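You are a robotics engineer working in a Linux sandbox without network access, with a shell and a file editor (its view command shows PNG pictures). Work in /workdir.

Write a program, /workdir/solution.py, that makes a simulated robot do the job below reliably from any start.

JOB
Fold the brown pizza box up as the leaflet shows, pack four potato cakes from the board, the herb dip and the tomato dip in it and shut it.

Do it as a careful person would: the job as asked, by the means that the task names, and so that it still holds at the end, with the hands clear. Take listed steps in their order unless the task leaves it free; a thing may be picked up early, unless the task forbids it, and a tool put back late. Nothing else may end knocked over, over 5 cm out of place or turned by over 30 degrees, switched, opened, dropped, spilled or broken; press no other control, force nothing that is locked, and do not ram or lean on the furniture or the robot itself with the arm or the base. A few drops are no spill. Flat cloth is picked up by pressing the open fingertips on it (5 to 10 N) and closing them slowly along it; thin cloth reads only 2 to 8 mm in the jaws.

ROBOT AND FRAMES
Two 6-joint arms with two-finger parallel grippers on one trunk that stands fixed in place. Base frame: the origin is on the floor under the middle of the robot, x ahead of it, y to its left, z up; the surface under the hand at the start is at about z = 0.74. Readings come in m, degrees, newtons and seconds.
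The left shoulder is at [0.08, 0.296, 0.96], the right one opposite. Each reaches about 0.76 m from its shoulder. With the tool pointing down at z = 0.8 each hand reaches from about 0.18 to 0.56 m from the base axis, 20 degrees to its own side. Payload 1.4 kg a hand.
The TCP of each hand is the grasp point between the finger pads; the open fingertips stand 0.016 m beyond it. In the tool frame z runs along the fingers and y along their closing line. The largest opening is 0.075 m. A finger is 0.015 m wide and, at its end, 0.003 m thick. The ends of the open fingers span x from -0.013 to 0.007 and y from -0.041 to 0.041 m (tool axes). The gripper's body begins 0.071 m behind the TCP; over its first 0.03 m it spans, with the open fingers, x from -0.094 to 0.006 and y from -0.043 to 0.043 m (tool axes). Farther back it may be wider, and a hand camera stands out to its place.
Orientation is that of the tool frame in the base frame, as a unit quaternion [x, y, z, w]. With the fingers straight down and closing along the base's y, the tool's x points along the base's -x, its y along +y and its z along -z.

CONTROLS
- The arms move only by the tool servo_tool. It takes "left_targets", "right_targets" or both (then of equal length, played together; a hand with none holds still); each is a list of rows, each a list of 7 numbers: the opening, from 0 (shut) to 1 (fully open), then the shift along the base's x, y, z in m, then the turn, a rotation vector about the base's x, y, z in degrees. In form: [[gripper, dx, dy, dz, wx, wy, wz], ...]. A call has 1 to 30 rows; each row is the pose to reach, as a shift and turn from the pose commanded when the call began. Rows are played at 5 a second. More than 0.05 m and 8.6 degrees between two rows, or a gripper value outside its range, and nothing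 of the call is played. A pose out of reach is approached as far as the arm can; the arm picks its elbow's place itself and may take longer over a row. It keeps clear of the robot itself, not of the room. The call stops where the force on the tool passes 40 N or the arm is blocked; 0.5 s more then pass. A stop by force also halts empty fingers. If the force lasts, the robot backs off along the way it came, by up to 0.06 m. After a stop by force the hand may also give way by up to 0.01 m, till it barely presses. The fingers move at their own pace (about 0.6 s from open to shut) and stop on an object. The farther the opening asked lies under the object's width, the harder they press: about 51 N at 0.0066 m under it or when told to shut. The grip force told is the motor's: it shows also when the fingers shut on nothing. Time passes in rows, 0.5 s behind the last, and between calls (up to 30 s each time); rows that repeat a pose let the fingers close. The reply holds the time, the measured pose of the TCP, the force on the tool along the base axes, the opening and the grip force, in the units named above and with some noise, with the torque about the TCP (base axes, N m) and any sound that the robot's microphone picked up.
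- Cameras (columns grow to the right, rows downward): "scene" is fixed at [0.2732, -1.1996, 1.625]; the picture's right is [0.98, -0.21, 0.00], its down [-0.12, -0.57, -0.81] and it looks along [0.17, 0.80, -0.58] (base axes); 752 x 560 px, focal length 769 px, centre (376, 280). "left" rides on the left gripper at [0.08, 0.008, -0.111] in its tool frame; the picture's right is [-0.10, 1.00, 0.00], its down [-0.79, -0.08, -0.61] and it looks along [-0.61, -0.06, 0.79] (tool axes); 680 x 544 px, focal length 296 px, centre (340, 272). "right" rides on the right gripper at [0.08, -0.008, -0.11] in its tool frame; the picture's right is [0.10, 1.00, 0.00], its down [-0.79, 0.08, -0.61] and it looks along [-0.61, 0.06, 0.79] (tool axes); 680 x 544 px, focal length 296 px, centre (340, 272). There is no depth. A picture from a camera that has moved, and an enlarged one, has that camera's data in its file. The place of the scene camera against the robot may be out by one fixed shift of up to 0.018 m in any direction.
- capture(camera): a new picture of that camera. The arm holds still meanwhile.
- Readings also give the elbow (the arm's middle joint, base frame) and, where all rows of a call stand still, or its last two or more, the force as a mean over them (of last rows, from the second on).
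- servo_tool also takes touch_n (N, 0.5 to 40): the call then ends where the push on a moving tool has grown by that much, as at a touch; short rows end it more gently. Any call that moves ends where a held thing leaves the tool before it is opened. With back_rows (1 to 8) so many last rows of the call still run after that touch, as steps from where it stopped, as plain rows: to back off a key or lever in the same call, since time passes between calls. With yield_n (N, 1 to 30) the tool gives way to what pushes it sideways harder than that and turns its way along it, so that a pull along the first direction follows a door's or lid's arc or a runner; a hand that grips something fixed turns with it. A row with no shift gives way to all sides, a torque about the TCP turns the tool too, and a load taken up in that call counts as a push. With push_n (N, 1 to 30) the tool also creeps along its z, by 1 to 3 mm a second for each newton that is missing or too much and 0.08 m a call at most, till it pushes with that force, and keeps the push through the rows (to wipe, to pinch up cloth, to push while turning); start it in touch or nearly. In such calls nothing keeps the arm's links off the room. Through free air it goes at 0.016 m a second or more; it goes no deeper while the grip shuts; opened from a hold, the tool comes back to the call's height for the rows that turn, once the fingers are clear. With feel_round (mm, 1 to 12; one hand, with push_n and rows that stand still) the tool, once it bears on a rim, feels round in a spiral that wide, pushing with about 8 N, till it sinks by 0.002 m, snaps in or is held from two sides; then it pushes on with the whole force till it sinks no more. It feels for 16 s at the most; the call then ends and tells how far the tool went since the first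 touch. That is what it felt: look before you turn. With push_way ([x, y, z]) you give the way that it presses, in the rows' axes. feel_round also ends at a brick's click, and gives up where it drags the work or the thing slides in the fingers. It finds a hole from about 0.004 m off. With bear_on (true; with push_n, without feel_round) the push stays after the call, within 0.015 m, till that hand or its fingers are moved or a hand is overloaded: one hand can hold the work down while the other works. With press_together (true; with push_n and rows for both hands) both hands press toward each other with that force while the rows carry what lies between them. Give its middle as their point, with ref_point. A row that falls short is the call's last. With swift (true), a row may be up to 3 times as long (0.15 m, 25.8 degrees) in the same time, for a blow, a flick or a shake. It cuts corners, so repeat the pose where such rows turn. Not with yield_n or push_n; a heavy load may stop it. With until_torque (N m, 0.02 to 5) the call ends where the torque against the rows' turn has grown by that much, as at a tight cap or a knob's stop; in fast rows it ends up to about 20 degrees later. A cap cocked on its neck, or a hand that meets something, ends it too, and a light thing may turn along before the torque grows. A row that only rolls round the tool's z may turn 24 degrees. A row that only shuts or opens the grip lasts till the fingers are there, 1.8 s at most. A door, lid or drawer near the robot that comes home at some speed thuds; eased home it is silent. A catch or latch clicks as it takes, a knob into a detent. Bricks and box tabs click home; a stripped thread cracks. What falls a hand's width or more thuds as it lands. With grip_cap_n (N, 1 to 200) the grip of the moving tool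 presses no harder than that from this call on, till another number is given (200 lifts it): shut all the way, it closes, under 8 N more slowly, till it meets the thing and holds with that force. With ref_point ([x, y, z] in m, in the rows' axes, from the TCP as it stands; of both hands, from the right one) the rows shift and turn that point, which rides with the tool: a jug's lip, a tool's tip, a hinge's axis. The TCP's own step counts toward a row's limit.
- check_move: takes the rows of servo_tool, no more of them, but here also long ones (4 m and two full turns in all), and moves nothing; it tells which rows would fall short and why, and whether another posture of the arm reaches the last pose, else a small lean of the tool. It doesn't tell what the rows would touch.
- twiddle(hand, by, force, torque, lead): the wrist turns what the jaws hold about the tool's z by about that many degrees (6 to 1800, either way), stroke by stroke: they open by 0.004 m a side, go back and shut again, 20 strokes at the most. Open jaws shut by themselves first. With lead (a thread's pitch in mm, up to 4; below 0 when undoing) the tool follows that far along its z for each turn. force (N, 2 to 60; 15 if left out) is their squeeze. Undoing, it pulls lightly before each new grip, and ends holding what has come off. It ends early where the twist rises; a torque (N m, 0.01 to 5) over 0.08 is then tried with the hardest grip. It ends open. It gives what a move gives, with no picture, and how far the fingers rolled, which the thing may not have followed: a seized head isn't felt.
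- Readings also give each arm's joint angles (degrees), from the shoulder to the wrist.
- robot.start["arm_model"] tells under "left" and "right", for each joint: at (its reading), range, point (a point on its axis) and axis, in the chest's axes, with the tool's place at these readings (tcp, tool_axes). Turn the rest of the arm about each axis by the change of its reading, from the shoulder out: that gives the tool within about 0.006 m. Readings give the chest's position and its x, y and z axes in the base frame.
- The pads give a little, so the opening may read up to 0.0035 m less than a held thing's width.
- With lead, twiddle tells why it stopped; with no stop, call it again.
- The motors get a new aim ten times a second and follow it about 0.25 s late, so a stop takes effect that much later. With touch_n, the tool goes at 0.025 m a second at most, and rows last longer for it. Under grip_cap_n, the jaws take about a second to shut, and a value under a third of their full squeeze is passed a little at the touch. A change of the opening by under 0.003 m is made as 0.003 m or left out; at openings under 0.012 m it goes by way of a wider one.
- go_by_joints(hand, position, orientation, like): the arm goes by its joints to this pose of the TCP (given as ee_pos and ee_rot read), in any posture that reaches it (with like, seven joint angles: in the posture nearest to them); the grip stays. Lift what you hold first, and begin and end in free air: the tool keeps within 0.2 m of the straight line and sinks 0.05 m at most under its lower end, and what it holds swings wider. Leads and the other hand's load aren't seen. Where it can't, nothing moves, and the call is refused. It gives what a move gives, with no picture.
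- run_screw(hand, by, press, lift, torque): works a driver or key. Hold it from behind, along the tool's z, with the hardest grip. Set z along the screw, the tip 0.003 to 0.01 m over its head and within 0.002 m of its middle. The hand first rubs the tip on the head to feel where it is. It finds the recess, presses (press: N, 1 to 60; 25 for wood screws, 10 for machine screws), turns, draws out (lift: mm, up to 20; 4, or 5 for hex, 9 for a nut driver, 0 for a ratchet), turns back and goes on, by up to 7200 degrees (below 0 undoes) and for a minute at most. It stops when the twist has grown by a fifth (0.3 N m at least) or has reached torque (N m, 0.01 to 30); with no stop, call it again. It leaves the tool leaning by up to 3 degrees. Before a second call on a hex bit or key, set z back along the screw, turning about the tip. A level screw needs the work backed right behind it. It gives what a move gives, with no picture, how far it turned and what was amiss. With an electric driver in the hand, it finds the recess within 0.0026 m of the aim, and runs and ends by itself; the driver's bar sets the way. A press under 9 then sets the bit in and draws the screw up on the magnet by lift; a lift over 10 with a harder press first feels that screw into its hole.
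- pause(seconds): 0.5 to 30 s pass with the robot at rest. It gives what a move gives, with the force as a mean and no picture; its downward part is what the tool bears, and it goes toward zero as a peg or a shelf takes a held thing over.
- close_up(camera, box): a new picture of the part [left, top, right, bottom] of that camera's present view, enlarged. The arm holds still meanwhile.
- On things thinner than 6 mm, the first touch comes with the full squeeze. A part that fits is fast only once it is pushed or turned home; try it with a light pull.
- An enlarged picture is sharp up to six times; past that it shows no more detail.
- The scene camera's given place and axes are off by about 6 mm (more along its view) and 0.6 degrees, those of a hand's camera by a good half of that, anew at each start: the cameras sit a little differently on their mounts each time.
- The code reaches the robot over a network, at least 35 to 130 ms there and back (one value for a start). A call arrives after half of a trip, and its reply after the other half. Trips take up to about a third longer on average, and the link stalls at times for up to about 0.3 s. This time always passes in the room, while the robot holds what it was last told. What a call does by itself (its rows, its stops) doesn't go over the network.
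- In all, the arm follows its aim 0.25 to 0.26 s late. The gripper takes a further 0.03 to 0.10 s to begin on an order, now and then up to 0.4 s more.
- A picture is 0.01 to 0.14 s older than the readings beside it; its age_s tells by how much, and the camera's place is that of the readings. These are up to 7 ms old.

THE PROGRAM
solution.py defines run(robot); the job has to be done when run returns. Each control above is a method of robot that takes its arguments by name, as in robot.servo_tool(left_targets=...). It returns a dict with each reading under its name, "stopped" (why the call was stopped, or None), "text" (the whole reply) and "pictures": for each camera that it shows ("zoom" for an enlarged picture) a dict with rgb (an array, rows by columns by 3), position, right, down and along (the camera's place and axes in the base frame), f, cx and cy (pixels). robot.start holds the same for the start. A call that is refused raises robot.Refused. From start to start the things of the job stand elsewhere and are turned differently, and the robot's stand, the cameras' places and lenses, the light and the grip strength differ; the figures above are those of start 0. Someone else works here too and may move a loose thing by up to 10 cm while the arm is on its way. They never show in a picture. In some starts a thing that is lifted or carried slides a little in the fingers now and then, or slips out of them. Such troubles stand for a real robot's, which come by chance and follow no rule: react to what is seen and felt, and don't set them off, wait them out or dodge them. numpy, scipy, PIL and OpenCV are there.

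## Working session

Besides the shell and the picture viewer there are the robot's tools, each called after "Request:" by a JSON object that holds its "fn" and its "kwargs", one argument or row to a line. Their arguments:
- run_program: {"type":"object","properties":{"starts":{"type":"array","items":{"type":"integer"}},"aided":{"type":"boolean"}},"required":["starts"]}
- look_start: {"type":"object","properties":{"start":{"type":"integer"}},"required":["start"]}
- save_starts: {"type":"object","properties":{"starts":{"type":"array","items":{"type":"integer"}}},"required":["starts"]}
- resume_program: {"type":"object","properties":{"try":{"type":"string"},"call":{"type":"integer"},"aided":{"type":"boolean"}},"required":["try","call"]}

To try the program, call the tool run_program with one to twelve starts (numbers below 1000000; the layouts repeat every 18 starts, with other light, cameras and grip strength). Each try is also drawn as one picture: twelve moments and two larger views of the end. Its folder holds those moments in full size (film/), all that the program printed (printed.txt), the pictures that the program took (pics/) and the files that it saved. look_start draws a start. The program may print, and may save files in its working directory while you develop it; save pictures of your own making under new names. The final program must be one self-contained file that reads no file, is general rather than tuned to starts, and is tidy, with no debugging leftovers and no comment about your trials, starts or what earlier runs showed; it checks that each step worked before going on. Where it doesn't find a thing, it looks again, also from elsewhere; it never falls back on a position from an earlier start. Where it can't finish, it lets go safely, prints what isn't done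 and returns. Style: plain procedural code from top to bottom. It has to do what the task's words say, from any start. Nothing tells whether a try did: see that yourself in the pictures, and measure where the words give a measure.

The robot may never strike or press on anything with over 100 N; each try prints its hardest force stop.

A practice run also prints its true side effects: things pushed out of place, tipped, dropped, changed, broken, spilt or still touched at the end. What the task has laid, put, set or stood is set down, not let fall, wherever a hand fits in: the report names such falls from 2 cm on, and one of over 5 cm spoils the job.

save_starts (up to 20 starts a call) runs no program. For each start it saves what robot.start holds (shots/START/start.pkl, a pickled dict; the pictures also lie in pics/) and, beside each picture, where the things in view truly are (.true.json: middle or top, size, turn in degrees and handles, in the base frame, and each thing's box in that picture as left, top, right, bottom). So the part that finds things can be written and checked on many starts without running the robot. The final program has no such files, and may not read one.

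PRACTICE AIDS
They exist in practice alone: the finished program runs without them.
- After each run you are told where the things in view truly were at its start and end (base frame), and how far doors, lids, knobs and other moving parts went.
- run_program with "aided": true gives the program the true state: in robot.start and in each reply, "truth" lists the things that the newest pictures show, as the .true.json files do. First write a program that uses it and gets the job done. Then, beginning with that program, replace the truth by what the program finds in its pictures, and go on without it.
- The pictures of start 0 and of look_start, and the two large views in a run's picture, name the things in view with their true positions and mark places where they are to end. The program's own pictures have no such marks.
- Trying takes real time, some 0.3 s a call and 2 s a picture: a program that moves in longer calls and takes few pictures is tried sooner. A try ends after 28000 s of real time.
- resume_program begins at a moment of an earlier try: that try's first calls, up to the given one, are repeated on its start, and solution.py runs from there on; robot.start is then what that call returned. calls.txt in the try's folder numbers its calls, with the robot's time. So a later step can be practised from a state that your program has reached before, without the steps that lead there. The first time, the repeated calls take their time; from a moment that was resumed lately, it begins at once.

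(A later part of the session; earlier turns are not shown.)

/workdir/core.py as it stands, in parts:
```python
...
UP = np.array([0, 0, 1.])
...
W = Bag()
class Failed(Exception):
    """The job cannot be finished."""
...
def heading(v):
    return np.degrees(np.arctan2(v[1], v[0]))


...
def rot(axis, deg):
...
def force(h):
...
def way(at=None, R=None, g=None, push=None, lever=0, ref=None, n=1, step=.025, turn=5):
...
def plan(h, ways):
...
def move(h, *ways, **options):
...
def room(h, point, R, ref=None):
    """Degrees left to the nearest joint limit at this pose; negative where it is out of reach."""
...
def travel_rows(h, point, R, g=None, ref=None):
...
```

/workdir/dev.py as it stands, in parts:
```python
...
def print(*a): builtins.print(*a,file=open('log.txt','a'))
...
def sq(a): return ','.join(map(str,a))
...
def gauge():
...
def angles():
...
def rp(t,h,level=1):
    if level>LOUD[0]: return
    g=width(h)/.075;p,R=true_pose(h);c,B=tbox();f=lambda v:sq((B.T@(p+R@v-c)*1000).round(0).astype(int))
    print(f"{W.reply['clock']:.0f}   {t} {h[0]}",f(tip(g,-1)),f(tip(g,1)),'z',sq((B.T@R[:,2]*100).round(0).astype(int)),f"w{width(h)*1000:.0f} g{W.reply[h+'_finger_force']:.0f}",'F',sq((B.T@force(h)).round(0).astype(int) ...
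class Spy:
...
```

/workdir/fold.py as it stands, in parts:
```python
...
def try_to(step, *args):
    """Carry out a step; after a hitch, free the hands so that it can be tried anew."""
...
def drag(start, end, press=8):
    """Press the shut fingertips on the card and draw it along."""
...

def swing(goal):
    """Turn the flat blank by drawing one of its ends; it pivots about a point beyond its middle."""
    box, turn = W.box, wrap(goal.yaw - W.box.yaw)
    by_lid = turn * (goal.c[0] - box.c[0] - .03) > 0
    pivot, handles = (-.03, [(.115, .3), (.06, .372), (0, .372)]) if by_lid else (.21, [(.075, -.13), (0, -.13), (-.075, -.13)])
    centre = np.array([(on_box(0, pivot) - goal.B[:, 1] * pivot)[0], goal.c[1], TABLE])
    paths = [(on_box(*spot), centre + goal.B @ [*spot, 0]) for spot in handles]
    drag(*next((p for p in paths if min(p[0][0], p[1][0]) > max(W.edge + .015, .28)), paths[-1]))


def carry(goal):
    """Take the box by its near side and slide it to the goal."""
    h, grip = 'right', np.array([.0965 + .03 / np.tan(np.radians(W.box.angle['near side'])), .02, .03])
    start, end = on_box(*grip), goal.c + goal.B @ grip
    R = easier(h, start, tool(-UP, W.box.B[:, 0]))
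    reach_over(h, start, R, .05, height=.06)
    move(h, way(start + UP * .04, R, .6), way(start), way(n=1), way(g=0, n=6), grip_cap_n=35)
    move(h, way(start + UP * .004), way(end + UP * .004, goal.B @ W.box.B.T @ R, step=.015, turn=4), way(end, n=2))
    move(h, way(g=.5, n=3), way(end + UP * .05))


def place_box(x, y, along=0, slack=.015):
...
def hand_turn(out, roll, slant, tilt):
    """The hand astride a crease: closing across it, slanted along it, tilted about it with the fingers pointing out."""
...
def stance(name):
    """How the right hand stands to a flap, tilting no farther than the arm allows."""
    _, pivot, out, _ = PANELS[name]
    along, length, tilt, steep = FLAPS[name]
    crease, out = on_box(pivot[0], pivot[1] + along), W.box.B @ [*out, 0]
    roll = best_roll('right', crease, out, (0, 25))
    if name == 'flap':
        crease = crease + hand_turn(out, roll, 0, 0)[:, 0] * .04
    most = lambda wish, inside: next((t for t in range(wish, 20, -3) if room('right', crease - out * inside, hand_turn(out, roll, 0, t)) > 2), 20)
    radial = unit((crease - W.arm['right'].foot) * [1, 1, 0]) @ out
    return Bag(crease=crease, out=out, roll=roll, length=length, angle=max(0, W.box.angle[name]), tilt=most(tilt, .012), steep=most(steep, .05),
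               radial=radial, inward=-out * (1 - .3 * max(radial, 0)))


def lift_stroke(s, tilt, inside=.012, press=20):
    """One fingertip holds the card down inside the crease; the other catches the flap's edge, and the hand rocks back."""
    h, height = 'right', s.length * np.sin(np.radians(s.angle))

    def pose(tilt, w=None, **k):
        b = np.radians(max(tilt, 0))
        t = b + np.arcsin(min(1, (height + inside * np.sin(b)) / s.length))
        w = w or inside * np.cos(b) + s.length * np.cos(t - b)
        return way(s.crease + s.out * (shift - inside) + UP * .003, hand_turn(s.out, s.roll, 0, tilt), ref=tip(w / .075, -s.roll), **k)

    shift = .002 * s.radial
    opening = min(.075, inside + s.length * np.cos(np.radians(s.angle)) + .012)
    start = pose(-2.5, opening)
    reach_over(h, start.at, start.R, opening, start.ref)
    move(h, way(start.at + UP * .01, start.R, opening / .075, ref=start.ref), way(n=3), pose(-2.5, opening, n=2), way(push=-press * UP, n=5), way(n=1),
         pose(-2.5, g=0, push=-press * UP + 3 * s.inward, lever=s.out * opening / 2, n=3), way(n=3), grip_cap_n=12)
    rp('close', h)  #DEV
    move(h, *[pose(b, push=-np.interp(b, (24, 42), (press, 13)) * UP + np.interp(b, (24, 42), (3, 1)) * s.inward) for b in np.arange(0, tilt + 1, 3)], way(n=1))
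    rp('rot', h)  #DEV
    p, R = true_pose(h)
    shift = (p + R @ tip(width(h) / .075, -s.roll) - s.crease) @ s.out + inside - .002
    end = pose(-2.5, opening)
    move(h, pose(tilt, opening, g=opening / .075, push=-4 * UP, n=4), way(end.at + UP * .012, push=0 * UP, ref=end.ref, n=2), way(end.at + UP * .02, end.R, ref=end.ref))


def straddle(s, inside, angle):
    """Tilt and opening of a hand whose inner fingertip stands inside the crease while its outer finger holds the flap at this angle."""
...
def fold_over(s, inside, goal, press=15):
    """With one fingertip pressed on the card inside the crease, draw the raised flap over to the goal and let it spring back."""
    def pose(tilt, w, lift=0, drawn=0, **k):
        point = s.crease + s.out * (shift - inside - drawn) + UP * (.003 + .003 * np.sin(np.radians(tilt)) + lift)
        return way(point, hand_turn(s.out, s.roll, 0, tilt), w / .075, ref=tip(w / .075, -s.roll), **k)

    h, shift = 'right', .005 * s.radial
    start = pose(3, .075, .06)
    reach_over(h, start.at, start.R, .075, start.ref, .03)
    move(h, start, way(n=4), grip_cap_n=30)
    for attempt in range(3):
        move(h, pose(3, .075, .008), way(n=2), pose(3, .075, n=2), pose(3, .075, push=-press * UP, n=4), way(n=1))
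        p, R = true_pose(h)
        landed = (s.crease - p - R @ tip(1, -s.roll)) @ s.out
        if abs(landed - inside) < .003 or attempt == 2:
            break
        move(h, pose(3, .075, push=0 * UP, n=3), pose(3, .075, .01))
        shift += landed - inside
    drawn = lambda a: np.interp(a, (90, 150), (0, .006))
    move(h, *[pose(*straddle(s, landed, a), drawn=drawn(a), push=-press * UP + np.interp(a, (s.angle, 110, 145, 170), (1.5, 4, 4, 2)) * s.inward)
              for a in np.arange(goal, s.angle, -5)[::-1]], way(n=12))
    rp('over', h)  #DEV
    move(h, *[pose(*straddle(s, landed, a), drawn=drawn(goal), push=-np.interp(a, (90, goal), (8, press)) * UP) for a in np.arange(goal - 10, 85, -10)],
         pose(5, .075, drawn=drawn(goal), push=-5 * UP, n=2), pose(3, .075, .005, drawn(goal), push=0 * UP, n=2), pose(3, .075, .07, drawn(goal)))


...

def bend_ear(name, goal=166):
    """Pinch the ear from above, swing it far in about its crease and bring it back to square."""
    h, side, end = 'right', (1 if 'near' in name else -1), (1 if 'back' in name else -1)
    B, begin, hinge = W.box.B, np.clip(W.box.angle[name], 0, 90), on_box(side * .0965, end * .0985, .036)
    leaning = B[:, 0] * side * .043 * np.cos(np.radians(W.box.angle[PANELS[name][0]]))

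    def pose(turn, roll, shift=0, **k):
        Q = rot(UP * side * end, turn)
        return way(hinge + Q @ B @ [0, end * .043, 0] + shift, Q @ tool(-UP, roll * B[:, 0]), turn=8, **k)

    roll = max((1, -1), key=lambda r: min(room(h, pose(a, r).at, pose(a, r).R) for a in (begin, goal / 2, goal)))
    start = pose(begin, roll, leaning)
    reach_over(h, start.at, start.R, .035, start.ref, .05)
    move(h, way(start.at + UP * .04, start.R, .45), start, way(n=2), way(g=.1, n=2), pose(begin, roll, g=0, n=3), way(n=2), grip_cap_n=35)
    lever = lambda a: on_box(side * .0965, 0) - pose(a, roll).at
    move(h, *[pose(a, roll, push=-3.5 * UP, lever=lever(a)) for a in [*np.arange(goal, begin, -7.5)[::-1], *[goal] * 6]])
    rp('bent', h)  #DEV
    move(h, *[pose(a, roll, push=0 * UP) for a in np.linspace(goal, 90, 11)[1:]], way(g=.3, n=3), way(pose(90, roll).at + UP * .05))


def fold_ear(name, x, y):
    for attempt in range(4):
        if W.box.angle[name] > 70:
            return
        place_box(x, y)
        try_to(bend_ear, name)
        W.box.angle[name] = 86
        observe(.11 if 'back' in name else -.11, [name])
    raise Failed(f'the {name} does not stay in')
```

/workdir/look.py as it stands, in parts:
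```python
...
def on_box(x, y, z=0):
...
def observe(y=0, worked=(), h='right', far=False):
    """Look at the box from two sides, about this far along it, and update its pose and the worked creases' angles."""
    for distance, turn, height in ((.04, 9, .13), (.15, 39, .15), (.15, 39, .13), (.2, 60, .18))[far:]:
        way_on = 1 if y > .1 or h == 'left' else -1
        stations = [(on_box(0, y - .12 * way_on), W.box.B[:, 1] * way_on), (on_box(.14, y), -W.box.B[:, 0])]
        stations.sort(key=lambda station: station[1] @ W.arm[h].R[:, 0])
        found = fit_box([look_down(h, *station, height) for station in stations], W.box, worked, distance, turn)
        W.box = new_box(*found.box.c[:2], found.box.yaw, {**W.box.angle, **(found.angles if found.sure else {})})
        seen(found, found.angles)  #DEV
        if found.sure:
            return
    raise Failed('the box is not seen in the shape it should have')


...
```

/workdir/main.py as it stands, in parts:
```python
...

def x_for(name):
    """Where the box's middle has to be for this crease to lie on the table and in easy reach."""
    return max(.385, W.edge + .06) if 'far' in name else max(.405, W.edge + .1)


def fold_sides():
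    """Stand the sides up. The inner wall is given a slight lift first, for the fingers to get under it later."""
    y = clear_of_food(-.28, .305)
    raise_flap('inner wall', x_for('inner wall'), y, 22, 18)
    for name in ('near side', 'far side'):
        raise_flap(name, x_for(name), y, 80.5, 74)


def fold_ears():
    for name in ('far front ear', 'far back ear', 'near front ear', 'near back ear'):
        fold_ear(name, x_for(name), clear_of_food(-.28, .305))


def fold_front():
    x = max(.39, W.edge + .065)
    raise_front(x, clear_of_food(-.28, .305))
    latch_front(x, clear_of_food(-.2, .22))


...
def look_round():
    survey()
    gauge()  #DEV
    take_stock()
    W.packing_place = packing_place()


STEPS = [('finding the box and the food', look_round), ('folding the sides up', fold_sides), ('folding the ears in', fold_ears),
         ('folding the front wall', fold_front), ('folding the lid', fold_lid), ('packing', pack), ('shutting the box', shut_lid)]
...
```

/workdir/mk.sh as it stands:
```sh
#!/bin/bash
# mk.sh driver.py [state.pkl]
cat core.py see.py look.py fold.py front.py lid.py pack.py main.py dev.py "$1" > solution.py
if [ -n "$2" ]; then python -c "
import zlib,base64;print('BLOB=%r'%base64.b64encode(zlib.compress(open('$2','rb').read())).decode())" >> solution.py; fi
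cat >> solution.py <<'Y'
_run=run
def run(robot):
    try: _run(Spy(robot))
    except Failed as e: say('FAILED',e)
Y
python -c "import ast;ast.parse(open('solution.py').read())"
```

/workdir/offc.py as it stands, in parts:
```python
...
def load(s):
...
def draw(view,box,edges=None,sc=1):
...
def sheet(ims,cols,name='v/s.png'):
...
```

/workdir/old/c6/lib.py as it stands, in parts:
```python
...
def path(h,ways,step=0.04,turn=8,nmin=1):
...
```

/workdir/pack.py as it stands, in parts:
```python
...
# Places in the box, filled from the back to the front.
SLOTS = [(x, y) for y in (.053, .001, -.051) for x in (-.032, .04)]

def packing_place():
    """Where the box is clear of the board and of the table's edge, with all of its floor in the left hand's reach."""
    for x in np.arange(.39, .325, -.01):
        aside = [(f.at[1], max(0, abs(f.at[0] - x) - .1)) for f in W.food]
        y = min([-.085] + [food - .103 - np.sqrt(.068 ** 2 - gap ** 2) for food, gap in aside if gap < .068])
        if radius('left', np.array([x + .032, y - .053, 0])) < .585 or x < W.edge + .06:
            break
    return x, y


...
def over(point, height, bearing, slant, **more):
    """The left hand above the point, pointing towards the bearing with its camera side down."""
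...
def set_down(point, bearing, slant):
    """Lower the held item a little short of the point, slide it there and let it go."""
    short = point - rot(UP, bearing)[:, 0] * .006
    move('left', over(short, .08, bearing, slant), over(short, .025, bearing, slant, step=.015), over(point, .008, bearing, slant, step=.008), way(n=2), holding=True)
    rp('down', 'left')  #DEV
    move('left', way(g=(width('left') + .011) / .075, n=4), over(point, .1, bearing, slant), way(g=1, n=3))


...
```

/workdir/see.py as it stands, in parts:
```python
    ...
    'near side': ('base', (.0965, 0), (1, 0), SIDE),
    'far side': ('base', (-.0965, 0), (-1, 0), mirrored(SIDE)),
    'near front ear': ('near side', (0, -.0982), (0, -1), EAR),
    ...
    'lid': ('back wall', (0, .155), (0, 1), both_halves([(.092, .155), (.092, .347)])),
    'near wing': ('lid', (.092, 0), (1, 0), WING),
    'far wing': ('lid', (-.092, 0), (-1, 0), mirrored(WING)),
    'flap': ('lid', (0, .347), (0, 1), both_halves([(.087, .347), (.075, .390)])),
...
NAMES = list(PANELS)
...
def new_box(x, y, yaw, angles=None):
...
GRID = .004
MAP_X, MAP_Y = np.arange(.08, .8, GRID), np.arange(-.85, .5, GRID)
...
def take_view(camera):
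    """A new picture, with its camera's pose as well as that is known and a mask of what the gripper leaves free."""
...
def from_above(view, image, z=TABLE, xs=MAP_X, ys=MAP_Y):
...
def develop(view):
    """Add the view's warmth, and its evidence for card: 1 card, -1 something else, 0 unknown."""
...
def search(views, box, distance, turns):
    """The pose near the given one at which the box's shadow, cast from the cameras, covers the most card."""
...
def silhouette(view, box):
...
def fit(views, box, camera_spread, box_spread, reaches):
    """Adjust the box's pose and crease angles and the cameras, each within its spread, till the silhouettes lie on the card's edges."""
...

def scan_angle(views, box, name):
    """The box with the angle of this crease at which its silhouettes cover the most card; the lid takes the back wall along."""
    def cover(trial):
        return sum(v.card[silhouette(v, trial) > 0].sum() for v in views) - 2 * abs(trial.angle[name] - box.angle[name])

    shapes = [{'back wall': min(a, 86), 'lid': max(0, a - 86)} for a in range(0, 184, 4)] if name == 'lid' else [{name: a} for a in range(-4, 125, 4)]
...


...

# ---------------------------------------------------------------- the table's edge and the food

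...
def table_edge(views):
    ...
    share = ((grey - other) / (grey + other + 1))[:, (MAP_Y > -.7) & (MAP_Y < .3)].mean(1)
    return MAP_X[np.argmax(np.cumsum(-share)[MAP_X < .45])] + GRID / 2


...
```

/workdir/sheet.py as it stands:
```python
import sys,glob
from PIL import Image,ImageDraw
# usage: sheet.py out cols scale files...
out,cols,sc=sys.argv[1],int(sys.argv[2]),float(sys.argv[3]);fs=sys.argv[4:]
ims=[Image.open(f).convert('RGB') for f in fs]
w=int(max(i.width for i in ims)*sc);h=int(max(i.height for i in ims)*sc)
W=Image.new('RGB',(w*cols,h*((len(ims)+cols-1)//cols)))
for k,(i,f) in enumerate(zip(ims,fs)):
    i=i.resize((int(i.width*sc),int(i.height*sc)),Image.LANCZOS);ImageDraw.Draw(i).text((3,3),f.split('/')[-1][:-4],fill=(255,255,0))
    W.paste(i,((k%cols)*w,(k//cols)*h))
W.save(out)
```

```bash
cd /workdir && ls runs/089_start9/food12*.jpg; python sheet.py v/a.png 3 0.6 runs/089_start9/food120[0-9].jpg runs/089_start9/food1212.jpg runs/089_start11/film/08_130s.png runs/089_start11/film/09_148s.png runs/089_start11/film/10_179s.png; python - <<'E'
import pickle
d=pickle.load(open('runs/089_start11/st109.pkl','rb'))[0];print(d['edge'],d['box'].c,d['box'].yaw)
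E
sed -n 108,125p runs/089_start11/calls.txt | cut -c1-150
```

```text
runs/089_start9/food1202.jpg
runs/089_start9/food1212.jpg
0.35000000000000026 [ 0.36941131 -0.28264935  0.74      ] 172.7715254974255
108 148.1 s servo_tool
109 148.2 s capture
110 148.6 s check_move
111 155.2 s servo_tool
112 155.2 s check_move
113 157.6 s servo_tool
114 157.7 s check_move
115 159.7 s servo_tool
116 159.8 s check_move
117 162.5 s servo_tool
118 162.6 s check_move
119 166.8 s servo_tool
120 166.8 s capture
121 166.9 s check_move
122 171.1 s servo_tool
123 171.2 s capture
124 171.5 s check_move
125 174.3 s servo_tool
```

View /workdir/v/a.png

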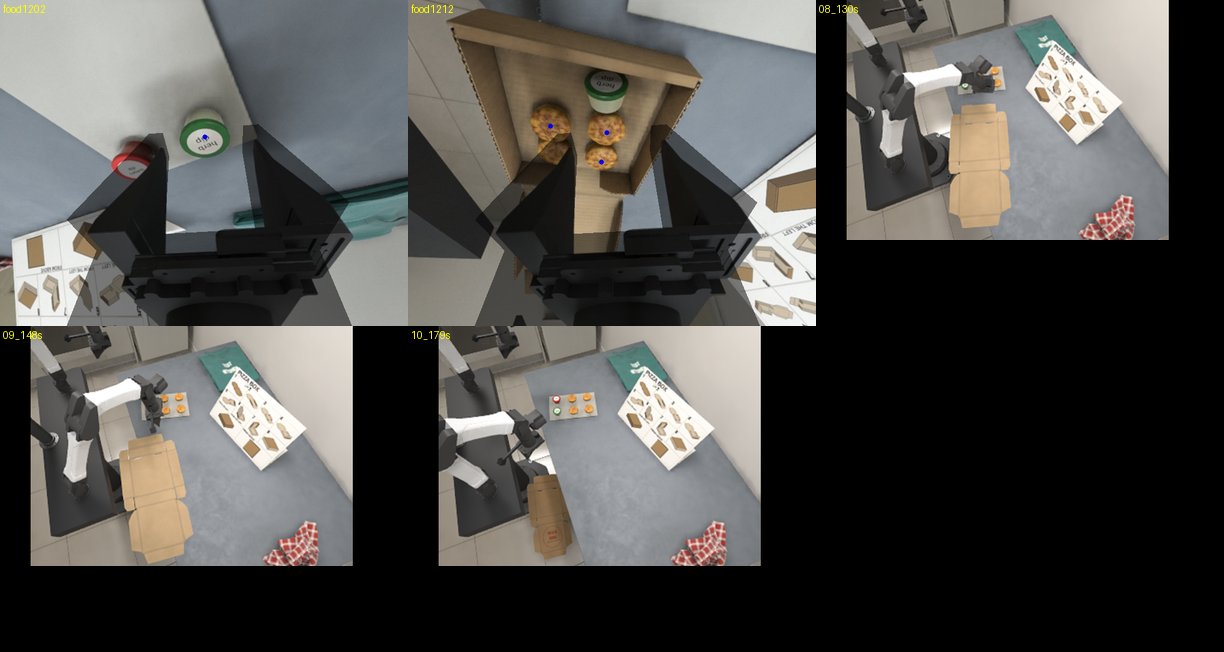

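```bash
cd /workdir && cat >> offc.py <<'E'
def lv(d):
    v=Bag(**d);v.rgb=cv2.imdecode(d['rgb'],1);v.free=np.unpackbits(d['free'])[:v.rgb.shape[0]*v.rgb.shape[1]].reshape(v.rgb.shape[:2]).astype(np.float32);return develop(v)
def loadvw(f):
    vs,box,W.gain,c,B,truth=pickle.load(open(f,'rb'));return [lv(d) for d in vs],box,c,B,truth
E
cat > t19.py <<'E'
exec(open('offc.py').read());load(0)
ims=[]
for f in ('089_start11/vw95','089_start1/vw98'):
    vs,box,c,B,t=loadvw(f'runs/{f}.pkl');E=pickle.load(open(f'runs/{f.replace("vw","st")}.pkl','rb'))[0]['edge'];print(E)
    v=max(vs,key=lambda v:v.R[1,2]**2)
    xs,ys=np.arange(.25,.45,.001),np.arange(-.4,.1,.001)
    im=np.stack([from_above(v,v.rgb[...,k].astype(np.float32),xs=xs,ys=ys) for k in range(3)],-1).astype(np.uint8).copy()
    im[int((E-.25)*1000),::4]=(255,0,0);ims.append(im)
sheet(ims,2,'v/a.png')
E
python t19.py
```

```text
0.35000000000000026
0.33000000000000024
```

View /workdir/v/a.png

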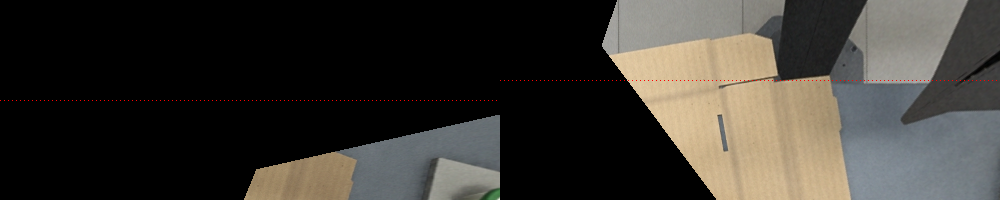

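```bash
cd /workdir && cat > t19.py <<'E'
exec(open('offc.py').read());load(0)
ims=[]
for f in ('089_start11/vw109','089_start11/vw123'):
  vs,box,c,B,t=loadvw(f'runs/{f}.pkl');E=.35
  for v in vs:
    xs,ys=np.arange(.25,.45,.001),np.arange(-.45,.05,.001)
    im=np.stack([from_above(v,v.rgb[...,k].astype(np.float32),xs=xs,ys=ys) for k in range(3)],-1).astype(np.uint8).copy()
    im[int((E-.25)*1000),::4]=(255,0,0);ims.append(im)
sheet(ims,2,'v/a.png')
E
python t19.py
```

```text
(no output)
```

View /workdir/v/a.png

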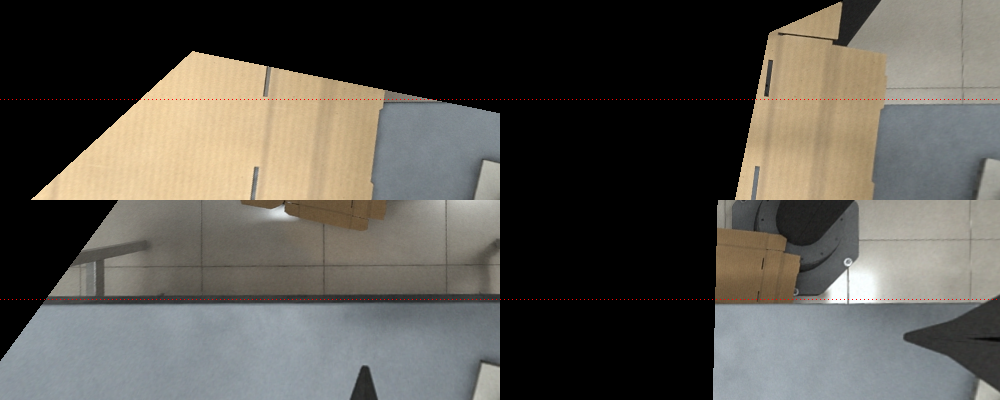

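```bash
cd /workdir && ls runs/089_start1/pics | head -50 | tail -8; ls runs/089_start1/pics | wc -l; grep -c capture runs/089_start1/calls.txt; cat runs/089_start1/pics/$(ls runs/089_start1/pics | grep json | tail -1) | head -c 600
```

```text
071_right.json
071_right.png
075_right.json
075_right.png
078_scene.json
078_scene.png
082_left.json
082_left.png
250
122
{"position": [0.4032, -0.4066, 1.0389], "right": [-0.9886, -0.1457, 0.037], "down": [-0.0895, 0.7677, 0.6344], "along": [-0.1208, 0.6239, -0.7721], "f": 296.1, "cx": 340.0, "cy": 272.0, "age_s": 0.035}
```

```bash
cd /workdir && ls runs/089_start1/pics | grep png | sort -n | tr '\n' ' ' | cut -c1-900; echo; grep capture runs/089_start1/calls.txt | cut -d' ' -f1 | tr '\n' ' ' | cut -c1-400
```

```text
000_left.png 000_right.png 000_scene.png 006_scene.png 009_left.png 013_left.png 016_left.png 020_left.png 023_left.png 027_left.png 030_left.png 034_left.png 037_left.png 041_left.png 047_right.png 050_right.png 054_right.png 057_right.png 061_right.png 064_right.png 068_right.png 071_right.png 075_right.png 078_scene.png 082_left.png 086_left.png 089_left.png 093_left.png 096_left.png 112_right.png 116_right.png 131_right.png 135_right.png 150_right.png 153_right.png 168_right.png 171_right.png 186_right.png 189_right.png 204_right.png 207_right.png 221_right.png 225_right.png 239_right.png 242_right.png 254_right.png 257_right.png 273_right.png 276_right.png 290_right.png 294_right.png 307_right.png 310_right.png 314_right.png 317_right.png 320_right.png 323_right.png 334_right.png 338_right.png 354_right.png 357_right.png 360_right.png 363_right.png 375_right.png 378_right.png 400_ri

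5 8 11 14 17 20 23 26 29 32 35 40 43 46 49 52 55 58 61 64 67 70 73 76 79 82 95 98 111 114 127 130 143 146 159 162 175 178 191 194 207 210 221 224 239 242 255 258 271 274 277 280 283 286 297 300 315 318 321 324 335 338 359 362 373 376 389 392 409 412 425 428 443 446 459 462 477 480 493 496 511 514 527 530 545 548 561 564 579 582 595 598 613 616 629 632 635 638 641 644 659 662 680 683 696 699 712 71
```

```bash
cd /workdir && cat >> offc.py <<'E'
import glob,os,re as _re
def replay(run,n):
    """state and original views of the observation that ended at call n"""
    caps=[int(l.split()[0]) for l in open(f'runs/{run}/calls.txt') if 'capture' in l]
    pics=sorted(glob.glob(f'runs/{run}/pics/*.png'),key=lambda f:int(os.path.basename(f).split('_')[0]));pics=pics[len(pics)-len(caps):]
    d,g,tr,nv,_=pickle.load(open(f'runs/{run}/st{n}.pkl','rb'));vars(W).update(d);k=caps.index(n);vs=[]
    vw=pickle.load(open(f'runs/{run}/vw{n}.pkl','rb'))
    for f in pics[k+1-len(vw[0]):k+1]:
        j=json.load(open(f[:-3]+'json'));j['rgb']=np.array(Image.open(f).convert('RGB'));cam=f.split('_')[-1][:-4]
        W.robot=Bag(capture=lambda camera:{'pictures':{camera:j}});vs.append(develop(take_view(cam)))
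    TN=lambda n:{'flap':'lid flap'}.get(n,n.replace('near','right').replace('far','left').replace('wing','lid wing'))
    T=new_box(*vw[3][:2],heading(vw[4][:,0])%360,{m:tr.get(TN(m),{}).get('now',0) for m in NAMES[1:]})
    return vs,T
def show(tag,f,T,names=()):
    b=getattr(f,'box',f);print(tag,((b.c-T.c)[:2]*1000).round(),round(b.yaw-T.yaw,1),*[f'{n}={b.angle[n]:.0f}({T.angle[n]:.0f})' for n in names],*([f'{len(f.hits)}/{len(f.tried)}'] if b is not f else []))
E
cat > t19.py <<'E'
exec(open('offc.py').read());load(0)
vs,T=replay('089_start1',412);N=['near side'];loose=np.array([n in N for n in NAMES[1:]])
g=new_box(.443,-.279,177,{**T.angle,'near side':80.5})
t=time.time();b=search(vs,g,.04,np.arange(-9,10,3));show('search',b,T,N);print(time.time()-t)
b2=scan_angle(vs,b,N[0]);show('scan',b2,T,N);print(time.time()-t)
f=fit(vs,b,[.0012,.004],np.r_[.01,.01,3,12*loose],(14,7));show('fit',f,T,N);print(time.time()-t)
for a in (40,55,65,72,80,90):
    b.angle[N[0]]=a;f=fit(vs,b,[.0012,.004],np.r_[.01,.01,3,2+13*loose],(14,7,4,2.5));show(a,f,T,N)
print(time.time()-t)
sheet([draw(v,f.box,e) for v,e in zip(f.views,f.edges)],2,'v/a.png')
E
python t19.py
```

```text
search [-5.  0.] -1.5 near side=80(68)
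0.04591226577758789
scan [-5.  0.] -1.5 near side=76(68)
0.09606337547302246
fit [-12.  -8.] -0.4 near side=81(68) 251/384
0.12415194511413574
40 [1. 2.] -0.6 near side=83(68) 208/398
55 [1. 2.] -0.6 near side=68(68) 302/314
65 [1. 2.] -0.6 near side=68(68) 300/314
72 [1. 2.] -0.6 near side=68(68) 299/314
80 [-9. -5.] -0.4 near side=81(68) 265/394
90 [1. 2.] -0.6 near side=68(68) 304/315
0.5299363136291504
```

```bash
cd /workdir && python - <<'E'
s=open('see.py').read()
old=s[s.index("def scan_angle"):s.index("# ---------------------------------------------------------------- the table's edge")]
new='''def reshaped(box, angles):
    return new_box(*box.c[:2], box.yaw, {**box.angle, **angles})


def scan_angle(views, box, name):
    """The box with the angle of this crease at which its silhouettes cover the most card; the lid takes the back wall along."""
    shapes = [{'back wall': min(a, 86), 'lid': max(0, a - 86)} for a in range(0, 184, 4)] if name == 'lid' else [{name: a} for a in range(-4, 125, 4)]
    return max((reshaped(box, shape) for shape in shapes),
               key=lambda trial: sum(v.card[silhouette(v, trial) > 0].sum() for v in views) - 2 * abs(trial.angle[name] - box.angle[name]))


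def fit_box(views, box, worked, distance, turn):
    """The box near the given state, of which the worked creases' angles are only guessed. If it fits badly, the raised ones are doubted too."""
    def refined(start, loose):
        found = fit(views, start, [.0012, .004], np.r_[.01, .01, 3, [15 if name in loose else 2 for name in NAMES[1:]]], (14, 7, 4, 2.5))
        found.loose, found.share = loose, len(found.hits) / max(1, len(found.tried))
        found.merit = 2 * len(found.hits) - len(found.tried) - sum(abs(found.box.angle[name] - box.angle[name]) for name in loose) / 20
        return found

    placed = search(views, scan_angle(views, box, 'lid') if 'lid' in worked else box, distance, np.arange(-turn, turn + 1, 3))
    best = refined(placed, [*worked, *['back wall'] * ('lid' in worked)])
    for name in [*worked, *(n for n in NAMES[1:] if n not in worked and box.angle[n] > 8)]:
        if name in worked or .3 < best.share < .77:
            scanned = scan_angle(views, best.box if best.share > .77 else reshaped(placed, {n: best.box.angle[n] for n in best.loose}), name)
            other = max((refined(reshaped(scanned, {name: scanned.angle[name] + d}), [*{*best.loose, name}]) for d in (0, -12, 12)), key=lambda f: f.merit)
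            best = other if other.merit > best.merit + 30 * (name not in worked) else best
    best.sure = len(best.hits) > 60 and best.share > .7 and all(sum(best.hits == i) + 4 >= .35 * sum(best.tried == i) for i in map(NAMES.index, worked))
    best.angles = {name: best.box.angle[name] for name in best.loose if best.sure}
    return best


'''
open('see.py','w').write(s.replace(old,new))
l=open('look.py').read()
l=l.replace("W.box = new_box(*found.box.c[:2], found.box.yaw, {**W.box.angle, **(found.angles if found.sure else {})})","W.box = reshaped(found.box, {**W.box.angle, **found.angles})")
open('look.py','w').write(l)
E
cat > t19.py <<'E'
import sys;exec(open('offc.py').read());load(0)
run=sys.argv[1];prev=None;t0=time.time();cnt=0
FULL={''.join(w[0] for w in n.split()):n for n in NAMES}
for l in open(f'runs/{run}/log.txt'):
    m=_re.match(r'\d+ see(\d+) .* \d+/\d+(.*)\|',l)
    if not m: continue
    n=int(m[1]);vs,T=replay(run,n);B=W.box
    if len(vs)==1: continue
    ks=[k.split('=')[0] for k in m[2].split()]
    worked=[{'fw':'far wing' if B.angle['front wall']>80 and n>800 else 'front wall','nw':'near wing','fs':'far side'}.get(k,FULL[k]) for k in ks if k!='bw']
    if prev is not None:
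        g=new_box(*(T.c[:2]+[.012,-.01]),T.yaw+2,{**B.angle,**{w:(prev.angle[w]+15 if 'ear' not in w else 86) for w in worked}})
        f=fit_box(vs,g,worked,.04,9);cnt+=1
        bad=np.linalg.norm(f.box.c-T.c)>.0035 or not f.sure or any(abs(f.box.angle[w]-T.angle[w])>5 for w in f.loose) or len(f.loose)>len(ks)
        if bad: show(f'{n} sure{f.sure}',f,T,f.loose)
    prev=B
print(cnt,time.time()-t0)
E
python t19.py 089_start1; python t19.py 089_start9
```

```text
162 sureTrue [0. 2.] -0.6 inner wall=18(10) 180/195
178 sureTrue [0. 1.] -0.9 inner wall=28(19) 179/193
428 sureTrue [0. 2.] -0.6 near side=68(68) 301/314
462 sureTrue [0. 2.] -0.3 near side=68(68) 299/314
496 sureTrue [-0.  2.] -0.2 near side=68(68) 294/310
530 sureTrue [1. 2.] -0.1 near side=68(68) 295/308
564 sureTrue [0. 2.] -0.5 near side=68(68) 297/311
598 sureTrue [-0.  2.] -0.2 near side=68(68) 294/309
632 sureTrue [-0.  3.] -0.5 near side=68(68) 294/309
638 sureTrue [0. 1.] -0.7 near side=68(68) 310/325
644 sureTrue [0. 1.] -0.8 near side=68(68) 301/314
699 sureTrue [1. 1.] -0.1 near side=69(68) 287/299
715 sureTrue [0. 2.] -0.1 near side=68(68) 292/308
752 sureTrue [0. 1.] 0.0 near side=68(68) 273/305
790 sureTrue [2. 3.] -0.7 near side=67(68) 269/322
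796 sureTrue [3. 2.] -0.8 near side=67(68) 269/314
802 sureTrue [2. 1.] -0.9 near side=68(68) 312/341
47 18.081664323806763
144 sureTrue [1. 1.] 0.7 inner wall=32(26) 163/192
652 sureTrue [-1.  1.] 0.8 near back ear=83(89) 419/421
697 sureTrue [2. 0.] -0.1 inner wall=38(27) front wall=36(37) 218/263
1109 sureTrue [ 1. -0.] -0.3 lid=0(12) back wall=31(32) 411/479
1117 sureTrue [ 0. -0.] -0.5 lid=1(12) back wall=31(32) 410/483
57 20.310059547424316
```

```bash
cd /workdir && python - <<'E'
f=open('fold.py').read()
old=f[f.index("def swing(goal):"):f.index("def carry(goal):")]
new='''def swing(goal):
    """Turn the flat blank by drawing the end that is farther off to its place; the other end stays about where it is."""
    def path(spot):
        return on_box(*spot), goal.c + goal.B @ [*spot, 0]

    front, lid = (abs(np.subtract(*path((0, y)))[0]) for y in (-.15, .35))
    spots = [(.075, -.13), (0, -.13), (-.075, -.13)] if front > lid else [(.115, .3), (.06, .372), (0, .372), (-.06, .372), (-.115, .3)]
    drag(*next((p for p in map(path, spots) if min(p[0][0], p[1][0]) > max(W.edge + .02, .28)), path(spots[-1])))


'''
f=f.replace(old,new)
f=f.replace("room('right', crease - out * inside, hand_turn(out, roll, 0, t)) > 2), 20)","room('right', crease - out * inside, hand_turn(out, roll, 0, t)) > 3), 20)").replace("steep=most(steep, .05)","steep=most(steep, .06)").replace("range(wish, 20, -3)","range(wish, 20, -2)")
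old=f[f.index("    move(h, *[pose(*straddle(s, landed, a), drawn=drawn(a)"):f.index("def bend_ear")]
new='''    bending = [pose(*straddle(s, landed, a), drawn=drawn(a), push=-press * UP + np.interp(a, (s.angle, 110, 145, 170), (1.5, 4, 4, 2)) * s.inward)
               for a in np.arange(goal, s.angle, -5)[::-1]]
    easing = [pose(*straddle(s, landed, a), drawn=drawn(goal), push=-np.interp(a, (90, goal), (8, press)) * UP) for a in np.arange(goal - 10, 85, -10)]
    rp('pressed', h)  #DEV
    move(h, *bending[:-8])
    rp('half', h)  #DEV
    move(h, *bending[-8:], way(n=10), *easing)
    rp('eased', h)  #DEV
    move(h, pose(5, .075, drawn=drawn(goal), push=-5 * UP, n=2), pose(3, .075, .005, drawn(goal), push=0 * UP, n=2), pose(3, .075, .07, drawn(goal)))


def x_for(name, overhang=0):
    """Where the box's middle has to be for this crease to be in easy reach, and to overhang the table by no more than so much."""
    return max(.385, W.edge + .055) if 'far' in name else max(.405, W.edge + .097 - overhang)


def raise_flap(name, y, goal, least):
    """Work a flap, with the box at this y, till it stays at the goal angle by itself."""
    is_side, along, folds, smooth = 'side' in name, {'inner wall': -.19, 'flap': .37}.get(name, .25 * ('wing' in name)), 0, True
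    for attempt in range(14):
        if W.box.angle[name] >= goal or folds >= 3 and W.box.angle[name] >= least:
            return
        lifting = W.box.angle[name] < (40 if is_side else 55)
        place_box(x_for(name, 0 if lifting and name != 'flap' else .035), y, along, .015 if smooth else .006)
        s = stance(name)
        if lifting:
            smooth = try_to(lift_stroke, s, 15 if name == 'flap' and s.angle > 35 else s.tilt)
            W.box.angle[name] += 15
        else:
            inside = min(.057 if is_side else .052, .066 - s.length * np.cos(np.radians(s.angle)))
            smooth = try_to(fold_over, s, inside, (158 if is_side else 168) if inside > .037 else 137)
            W.box.angle[name], folds = goal, folds + 1
        observe(along, [name])
    if W.box.angle[name] < least:
        raise Failed(f'the {name} does not stay up')


'''
f=f.replace(old,new)
f=f.replace("def fold_ear(name, x, y):","def fold_ear(name, y):").replace("        place_box(x, y)\n        try_to(bend_ear","        place_box(x_for(name), y)\n        try_to(bend_ear")
f=f.replace("    rp('close', h)  #DEV\n","    rp(f'close{tilt}', h)  #DEV\n")
open('fold.py','w').write(f)
m=open('main.py').read()
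m=m.replace(m[m.index("def x_for"):m.index("def fold_sides")],"")
m=m.replace("raise_flap('inner wall', x_for('inner wall'), y,","raise_flap('inner wall', y,").replace("raise_flap(name, x_for(name), y,","raise_flap(name, y,").replace("fold_ear(name, x_for(name), ","fold_ear(name, ")
m=m.replace("    gauge()  #DEV\n","    gauge();print('edge',round(W.edge,3))  #DEV\n").replace("W.edge + .065","W.edge + .06")
open('main.py','w').write(m)
s=open('see.py').read().replace("[MAP_X < .45])] + GRID / 2","[MAP_X < .45])] + GRID");open('see.py','w').write(s)
d=open('dev.py').read()
d=d.replace("""'F',sq((B.T@force(h)).round(0).astype(int)),angles())""","""'F',sq((B.T@force(h)).round(0).astype(int)),'b',sq((B.T@(c-W.box.c)*1000)[:2].round().astype(int)),angles())""")
open('dev.py','w').write(d)
p=open('pack.py').read()
p=p.replace("for y in (.053, .001, -.051)","for y in (.056, .002, -.052)").replace("y - .053, 0]","y - .056, 0]")
p=p.replace("    short = point - rot(UP, bearing)[:, 0] * .006\n    move('left', over(short, .08, bearing, slant), over(short, .025, bearing, slant, step=.015), over(point, .008, bearing, slant, step=.008), way(n=2), holding=True)",
"    short = point - rot(UP, bearing)[:, 0] * .008\n    move('left', over(short, .08, bearing, slant), over(short, .013, bearing, slant, step=.012), way(n=1), holding=True)\n    rp('short', 'left')  #DEV\n    move('left', over(point, .008, bearing, slant, n=3), way(n=2), holding=True)")
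open('pack.py','w').write(p)
E
cat > e8.py <<'E'
LOUD[0]=1;HIDE+=['ear','wall top','inner'];STEPS[2:]=[]
E
./mk.sh e8.py
```

```text
(no output)
```

Request:
{"fn": "run_program", "kwargs": {
  "starts": [11],
  "aided": true
}}

```text
start 11: the program ran to its end; ended at 746 s after 525 calls; force stops 1, the hardest at 40 N; side effects: none; picture: runs/090_start11/film.png
truly, at the start (base frame, m): brown pizza box middle [0.523, -0.252, 0.741], turned 150.0 degrees; potato cake middle [0.617, 0.015, 0.758], turned -104.0 degrees; brown pizza box inside top [0.522, -0.254, 0.743], turned 150.0 degrees; potato cake middle [0.551, 0.121, 0.758], turned 106.0 degrees; potato cake middle [0.636, 0.099, 0.758], turned -34.0 degrees; potato cake middle [0.533, 0.037, 0.758], turned 36.0 degrees; herb dip middle [0.444, 0.058, 0.761], turned 76.0 degrees; tomato dip middle [0.465, 0.142, 0.761], turned 76.0 degrees; brown pizza box right side middle [0.418, -0.191, 0.741], turned to 0.0 degrees (shut 90.0, open 0.0); brown pizza box right front ear middle [0.482, -0.081, 0.741], turned to -0.0 degrees (shut 90.0, open 0.0); brown pizza box right back ear middle [0.354, -0.301, 0.741], turned to 0.0 degrees (shut 90.0, open 0.0); brown pizza box right lid wing middle [0.299, -0.414, 0.741], turned to 0.0 degrees (shut 90.0, open 0.0); board middle [0.54, 0.079, 0.744], turned 76.0 degrees; brown pizza box front wall middle [0.587, -0.142, 0.741], turned to -0.0 degrees (shut 90.0, open 0.0); brown pizza box back wall middle [0.459, -0.362, 0.741], turned to -0.0 degrees (shut 90.0, open 0.0)
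truly, at the end (base frame, m): brown pizza box middle [0.357, -0.293, 0.741], turned -178.0 degrees; potato cake middle [0.617, 0.015, 0.758], turned -104.0 degrees; brown pizza box inside top [0.357, -0.295, 0.743], turned -178.0 degrees; potato cake middle [0.551, 0.121, 0.758], turned 106.0 degrees; potato cake middle [0.636, 0.099, 0.758], turned -34.0 degrees; potato cake middle [0.533, 0.037, 0.758], turned 36.0 degrees; herb dip middle [0.444, 0.058, 0.761], turned 76.0 degrees; tomato dip middle [0.465, 0.142, 0.761], turned 76.0 degrees; brown pizza box right lid wing middle [0.255, -0.55, 0.742], turned to -0.0 degrees (shut 90.0, open 0.0); brown pizza box right back ear middle [0.26, -0.424, 0.766], turned to -0.3 degrees (shut 90.0, open 0.0); brown pizza box lid middle [0.367, -0.542, 0.742], turned to -0.0 degrees (shut 90.0, open 0.0); brown pizza box back wall middle [0.362, -0.42, 0.742], turned to 0.0 degrees (shut 90.0, open 0.0); brown pizza box lid flap middle [0.372, -0.66, 0.742], turned to -0.0 degrees (shut 90.0, open 0.0); brown pizza box right side middle [0.255, -0.297, 0.766], turned to 76.3 degrees (shut 90.0, open 0.0); brown pizza box left back ear middle [0.464, -0.416, 0.767], turned to -0.5 degrees (shut 90.0, open 0.0); brown pizza box left lid wing middle [0.48, -0.541, 0.742], turned to 0.4 degrees (shut 90.0, open 0.0)
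truly, parts that move: brown pizza box right side turns from 90 (shut) to 0 (open) degrees: 0 at the start, 0 to 122.5 on the way, 76.3 at the end; brown pizza box right front ear turns from 90 (shut) to 0 (open) degrees: -0 at the start, -0.4 to 0.1 on the way, -0.3 at the end; brown pizza box right back ear turns from 90 (shut) to 0 (open) degrees: 0 at the start, -0.4 to 0.1 on the way, -0.3 at the end; brown pizza box right lid wing turns from 90 (shut) to 0 (open) degrees: 0 at the start, 0 to 0 on the way, -0 at the end; brown pizza box front wall turns from 90 (shut) to 0 (open) degrees: -0 at the start, -1 to 0.9 on the way, 0.2 at the end; brown pizza box back wall turns from 90 (shut) to 0 (open) degrees: -0 at the start, -0.4 to 0.2 on the way, 0 at the end; brown pizza box lid flap turns from 90 (shut) to 0 (open) degrees: 0 at the start, 0 to 0 on the way, -0 at the end; brown pizza box lid turns from 90 (shut) to 0 (open) degrees: -0 at the start, -0.2 to 0.1 on the way, -0 at the end
food 79; up 521;
```

```bash
cd /workdir && cut -c1-125 runs/090*/log.txt | sed 's/ see/ s/' | awk 'NR>2' | awk '/ns=/{a=1} /fs=/{b=1} {if(b||!/^[0-9]+   /)print}'
```

```text
edge 0.352
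stock 3 [('c', '166,-337', 73), ('c', '139,-256', 62), ('c', '82,-361', 62), ('c', '56,-280', 49), ('h', '227,-229', 75), ('t
MARK finding the box and the food 79 102
129 s95 @440,-275,162 d0,-1,0.3 129/130 | 
154 s109 @467,-291,177 d-1,0,0.2 199/211 | 
179 s125 @467,-294,177 d0,0,0.3 187/189 iw=16 | 
198 s139 @451,-290,177 d-2,-2,0.0 188/190 | 
223 s155 @451,-292,177 d-1,1,0.1 190/193 iw=30 | 
246 s171 @450,-292,177 d-1,-1,-0.0 274/300 ns=1 | 
272 s187 @453,-293,177 d0,-1,-0.2 291/312 ns=14 | rs=15
289 s201 @458,-289,179 d-1,-1,0.2 308/343 | rs=15
312 s217 @463,-288,179 d0,0,-0.1 285/306 ns=24 | rs=25
336 s233 @468,-289,179 d0,-1,-0.4 282/303 ns=31 | rs=31
351 s247 @453,-286,179 d-1,0,0.1 299/322 | rs=31
374 s263 @458,-286,179 d-1,-1,-0.2 282/299 ns=63 | rs=62
389 s277 @423,-284,180 d-1,0,0.7 295/314 | rs=62
413 s295 @425,-286,180 d-3,-2,-0.1 312/380 ns=80 | rs=77
HITCH fold_over a move is out of the right hand's reach
HITCH fold_sides a move is out of the right hand's reach
450 s327 @402,-287,181 d-5,-2,0.5 300/388 | rs=77
478 s343 @399,-285,181 d-1,1,-0.0 281/304 fs=1 ns=77 | rs=77
491   close55 r -81,42,3 -141,42,0 z 6,1,-100 w59 g16 F -5,-1,22 b -4,0 rs=77
496 EXTRA ['stopped in row 20 (right hand): the arm was blocked (hand on something outside); the commanded pose is now the me
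HITCH lift_stroke stopped in row 20 (right hand): the arm was blocked (hand on something outside); the commanded pose is now 
508 s362 @396,-285,181 d-2,0,-0.0 289/314 fs=10 | ls=10 rs=76
525 s376 @404,-285,181 d-1,0,-0.3 280/308 | ls=10 rs=77
534   close55 r -81,41,3 -140,41,0 z 6,0,-100 w59 g17 F -7,2,22 b -5,-1 ls=10 rs=77
537 EXTRA ['stopped in row 13 (right hand): the force on the tool passed its limit at 40 N (the readings are from after the s
HITCH lift_stroke stopped in row 13 (right hand): the force on the tool passed its limit at 40 N (the readings are from after
549 s393 @398,-284,181 d-1,0,-0.2 274/299 fs=15 | ls=16 rs=77
566 s407 @403,-287,181 d0,0,0.5 277/308 | ls=16 rs=77
575   close55 r -81,43,3 -139,42,-1 z 6,1,-100 w58 g17 F -7,0,21 b -4,-1 ls=16 rs=77
580   rot r -88,41,1 -115,41,37 z -80,-1,-60 w44 g10 F 0,1,16 b 6,-1 ls=74 rs=77
593 s423 @390,-285,181 d-1,1,0.6 274/299 fs=32 | ls=35 rs=76
610 s437 @402,-286,180 d-1,0,0.1 277/304 | ls=35 rs=77
620   close55 r -80,43,2 -121,43,-1 z 7,0,-100 w42 g7 F -7,-1,21 b -5,-1 ls=49 rs=77
624   rot r -84,41,0 -86,41,3 z -76,0,-65 w3 g30 F -2,2,18 b 3,-1 ls=137 rs=77
638 s453 @407,-291,181 d-2,-2,0.6 317/377 fs=70 | ls=71 rs=76
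655   pressed r -47,41,4 -121,40,8 z -5,-1,-100 w74 g0 F 0,-1,20 b -2,-2 ls=71 rs=76
658   half r -42,40,2 -78,39,29 z -59,0,-80 w46 g0 F -6,-2,11 b 2,-1 ls=116 rs=76
665   eased r -66,39,4 -125,41,29 z -38,1,-92 w64 g0 F 4,0,9 b 20,2 ls=77 rs=76
676 s479 @387,-294,183 d0,0,-0.2 259/294 fs=79 | ls=77 rs=76
700 s495 @402,-288,181 d-1,0,-0.1 264/298 | ls=77 rs=77
717   pressed r -39,39,4 -114,39,8 z -5,-1,-100 w75 g0 F -2,1,19 b -1,0 ls=77 rs=77
720   half r -33,37,2 -76,37,34 z -59,0,-81 w53 g0 F -2,-1,17 b 2,1 ls=115 rs=77
726   eased r -61,37,5 -129,37,32 z -38,0,-93 w74 g0 F 5,1,10 b 24,4 ls=79 rs=76
737 s521 @378,-294,183 d0,-1,0.7 259/293 fs=82 | ls=79 rs=76
MARK folding the sides up 521 737
The box is folded, packed and shut.
```

```bash
cd /workdir && cat > t19.py <<'E'
exec(open('offc.py').read());load(0)
d,g,tr,nv,_=pickle.load(open('runs/090_start11/st295.pkl','rb'));vars(W).update(d);print(g[1],heading(g[0][:,0]))
rp=lambda *a:0
s=stance('near side');print(s)
def go(right=None,**o):
    v=plan('right',right);print([ (round(r.miss*1000),*r.q[1:4].round().astype(int).tolist()) for r in v if r.miss>.001][:6])
    a=W.arm['right'];a.p,a.R,a.q,a.g,a.push=v[-1].p,v[-1].R,v[-1].q,v[-1].g,v[-1].push
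def travel(h,p,R,g=None,ref=None):
    v=travel_rows(h,p,R,g,ref);a=W.arm[h];a.p,a.R,a.q=v[-1].p,v[-1].R,v[-1].q
true_pose=lambda h:(W.arm[h].p,W.arm[h].R)
fold_over(s,.057,158)
E
python t19.py; sed -n '296,327p' runs/090_start11/calls.txt | cut -d' ' -f1,2,4 | tr '\n' ';' | sed 's/check_move/c/g;s/servo_tool/S/g'
```

```text
[ 0.021 -0.001  0.   ] 0.12130917881238436
namespace(crease=array([ 0.328, -0.326,  0.74 ]), out=array([-1.,  0.,  0.]), roll=1, length=0.0511, angle=np.float64(80.03144653312631), tilt=40, steep=33, radial=np.float64(-0.9952474711318108), inward=array([ 1., -0., -0.]))
[]
[]
[]
[]
[]
[(2, 62, 72, 88), (2, 62, 71, 88), (3, 62, 71, 88)]
[]
296 414.0 c;297 417.9 S;298 418.0 c;299 419.8 S;300 419.9 c;301 422.9 S;302 423.0 c;303 425.6 S;304 425.8 c;305 427.1 S;306 427.3 c;307 428.6 S;308 428.8 c;309 430.1 S;310 430.3 c;311 431.7 S;312 431.8 c;313 433.2 S;314 433.3 c;315 434.7 S;316 434.8 c;317 440.4 S;318 440.5 c;319 442.0 S;320 442.1 c;321 444.1 S;322 444.2 c;323 446.4 S;324 446.4 capture;325 446.5 c;326 450.5 S;327 450.6 capture;
```

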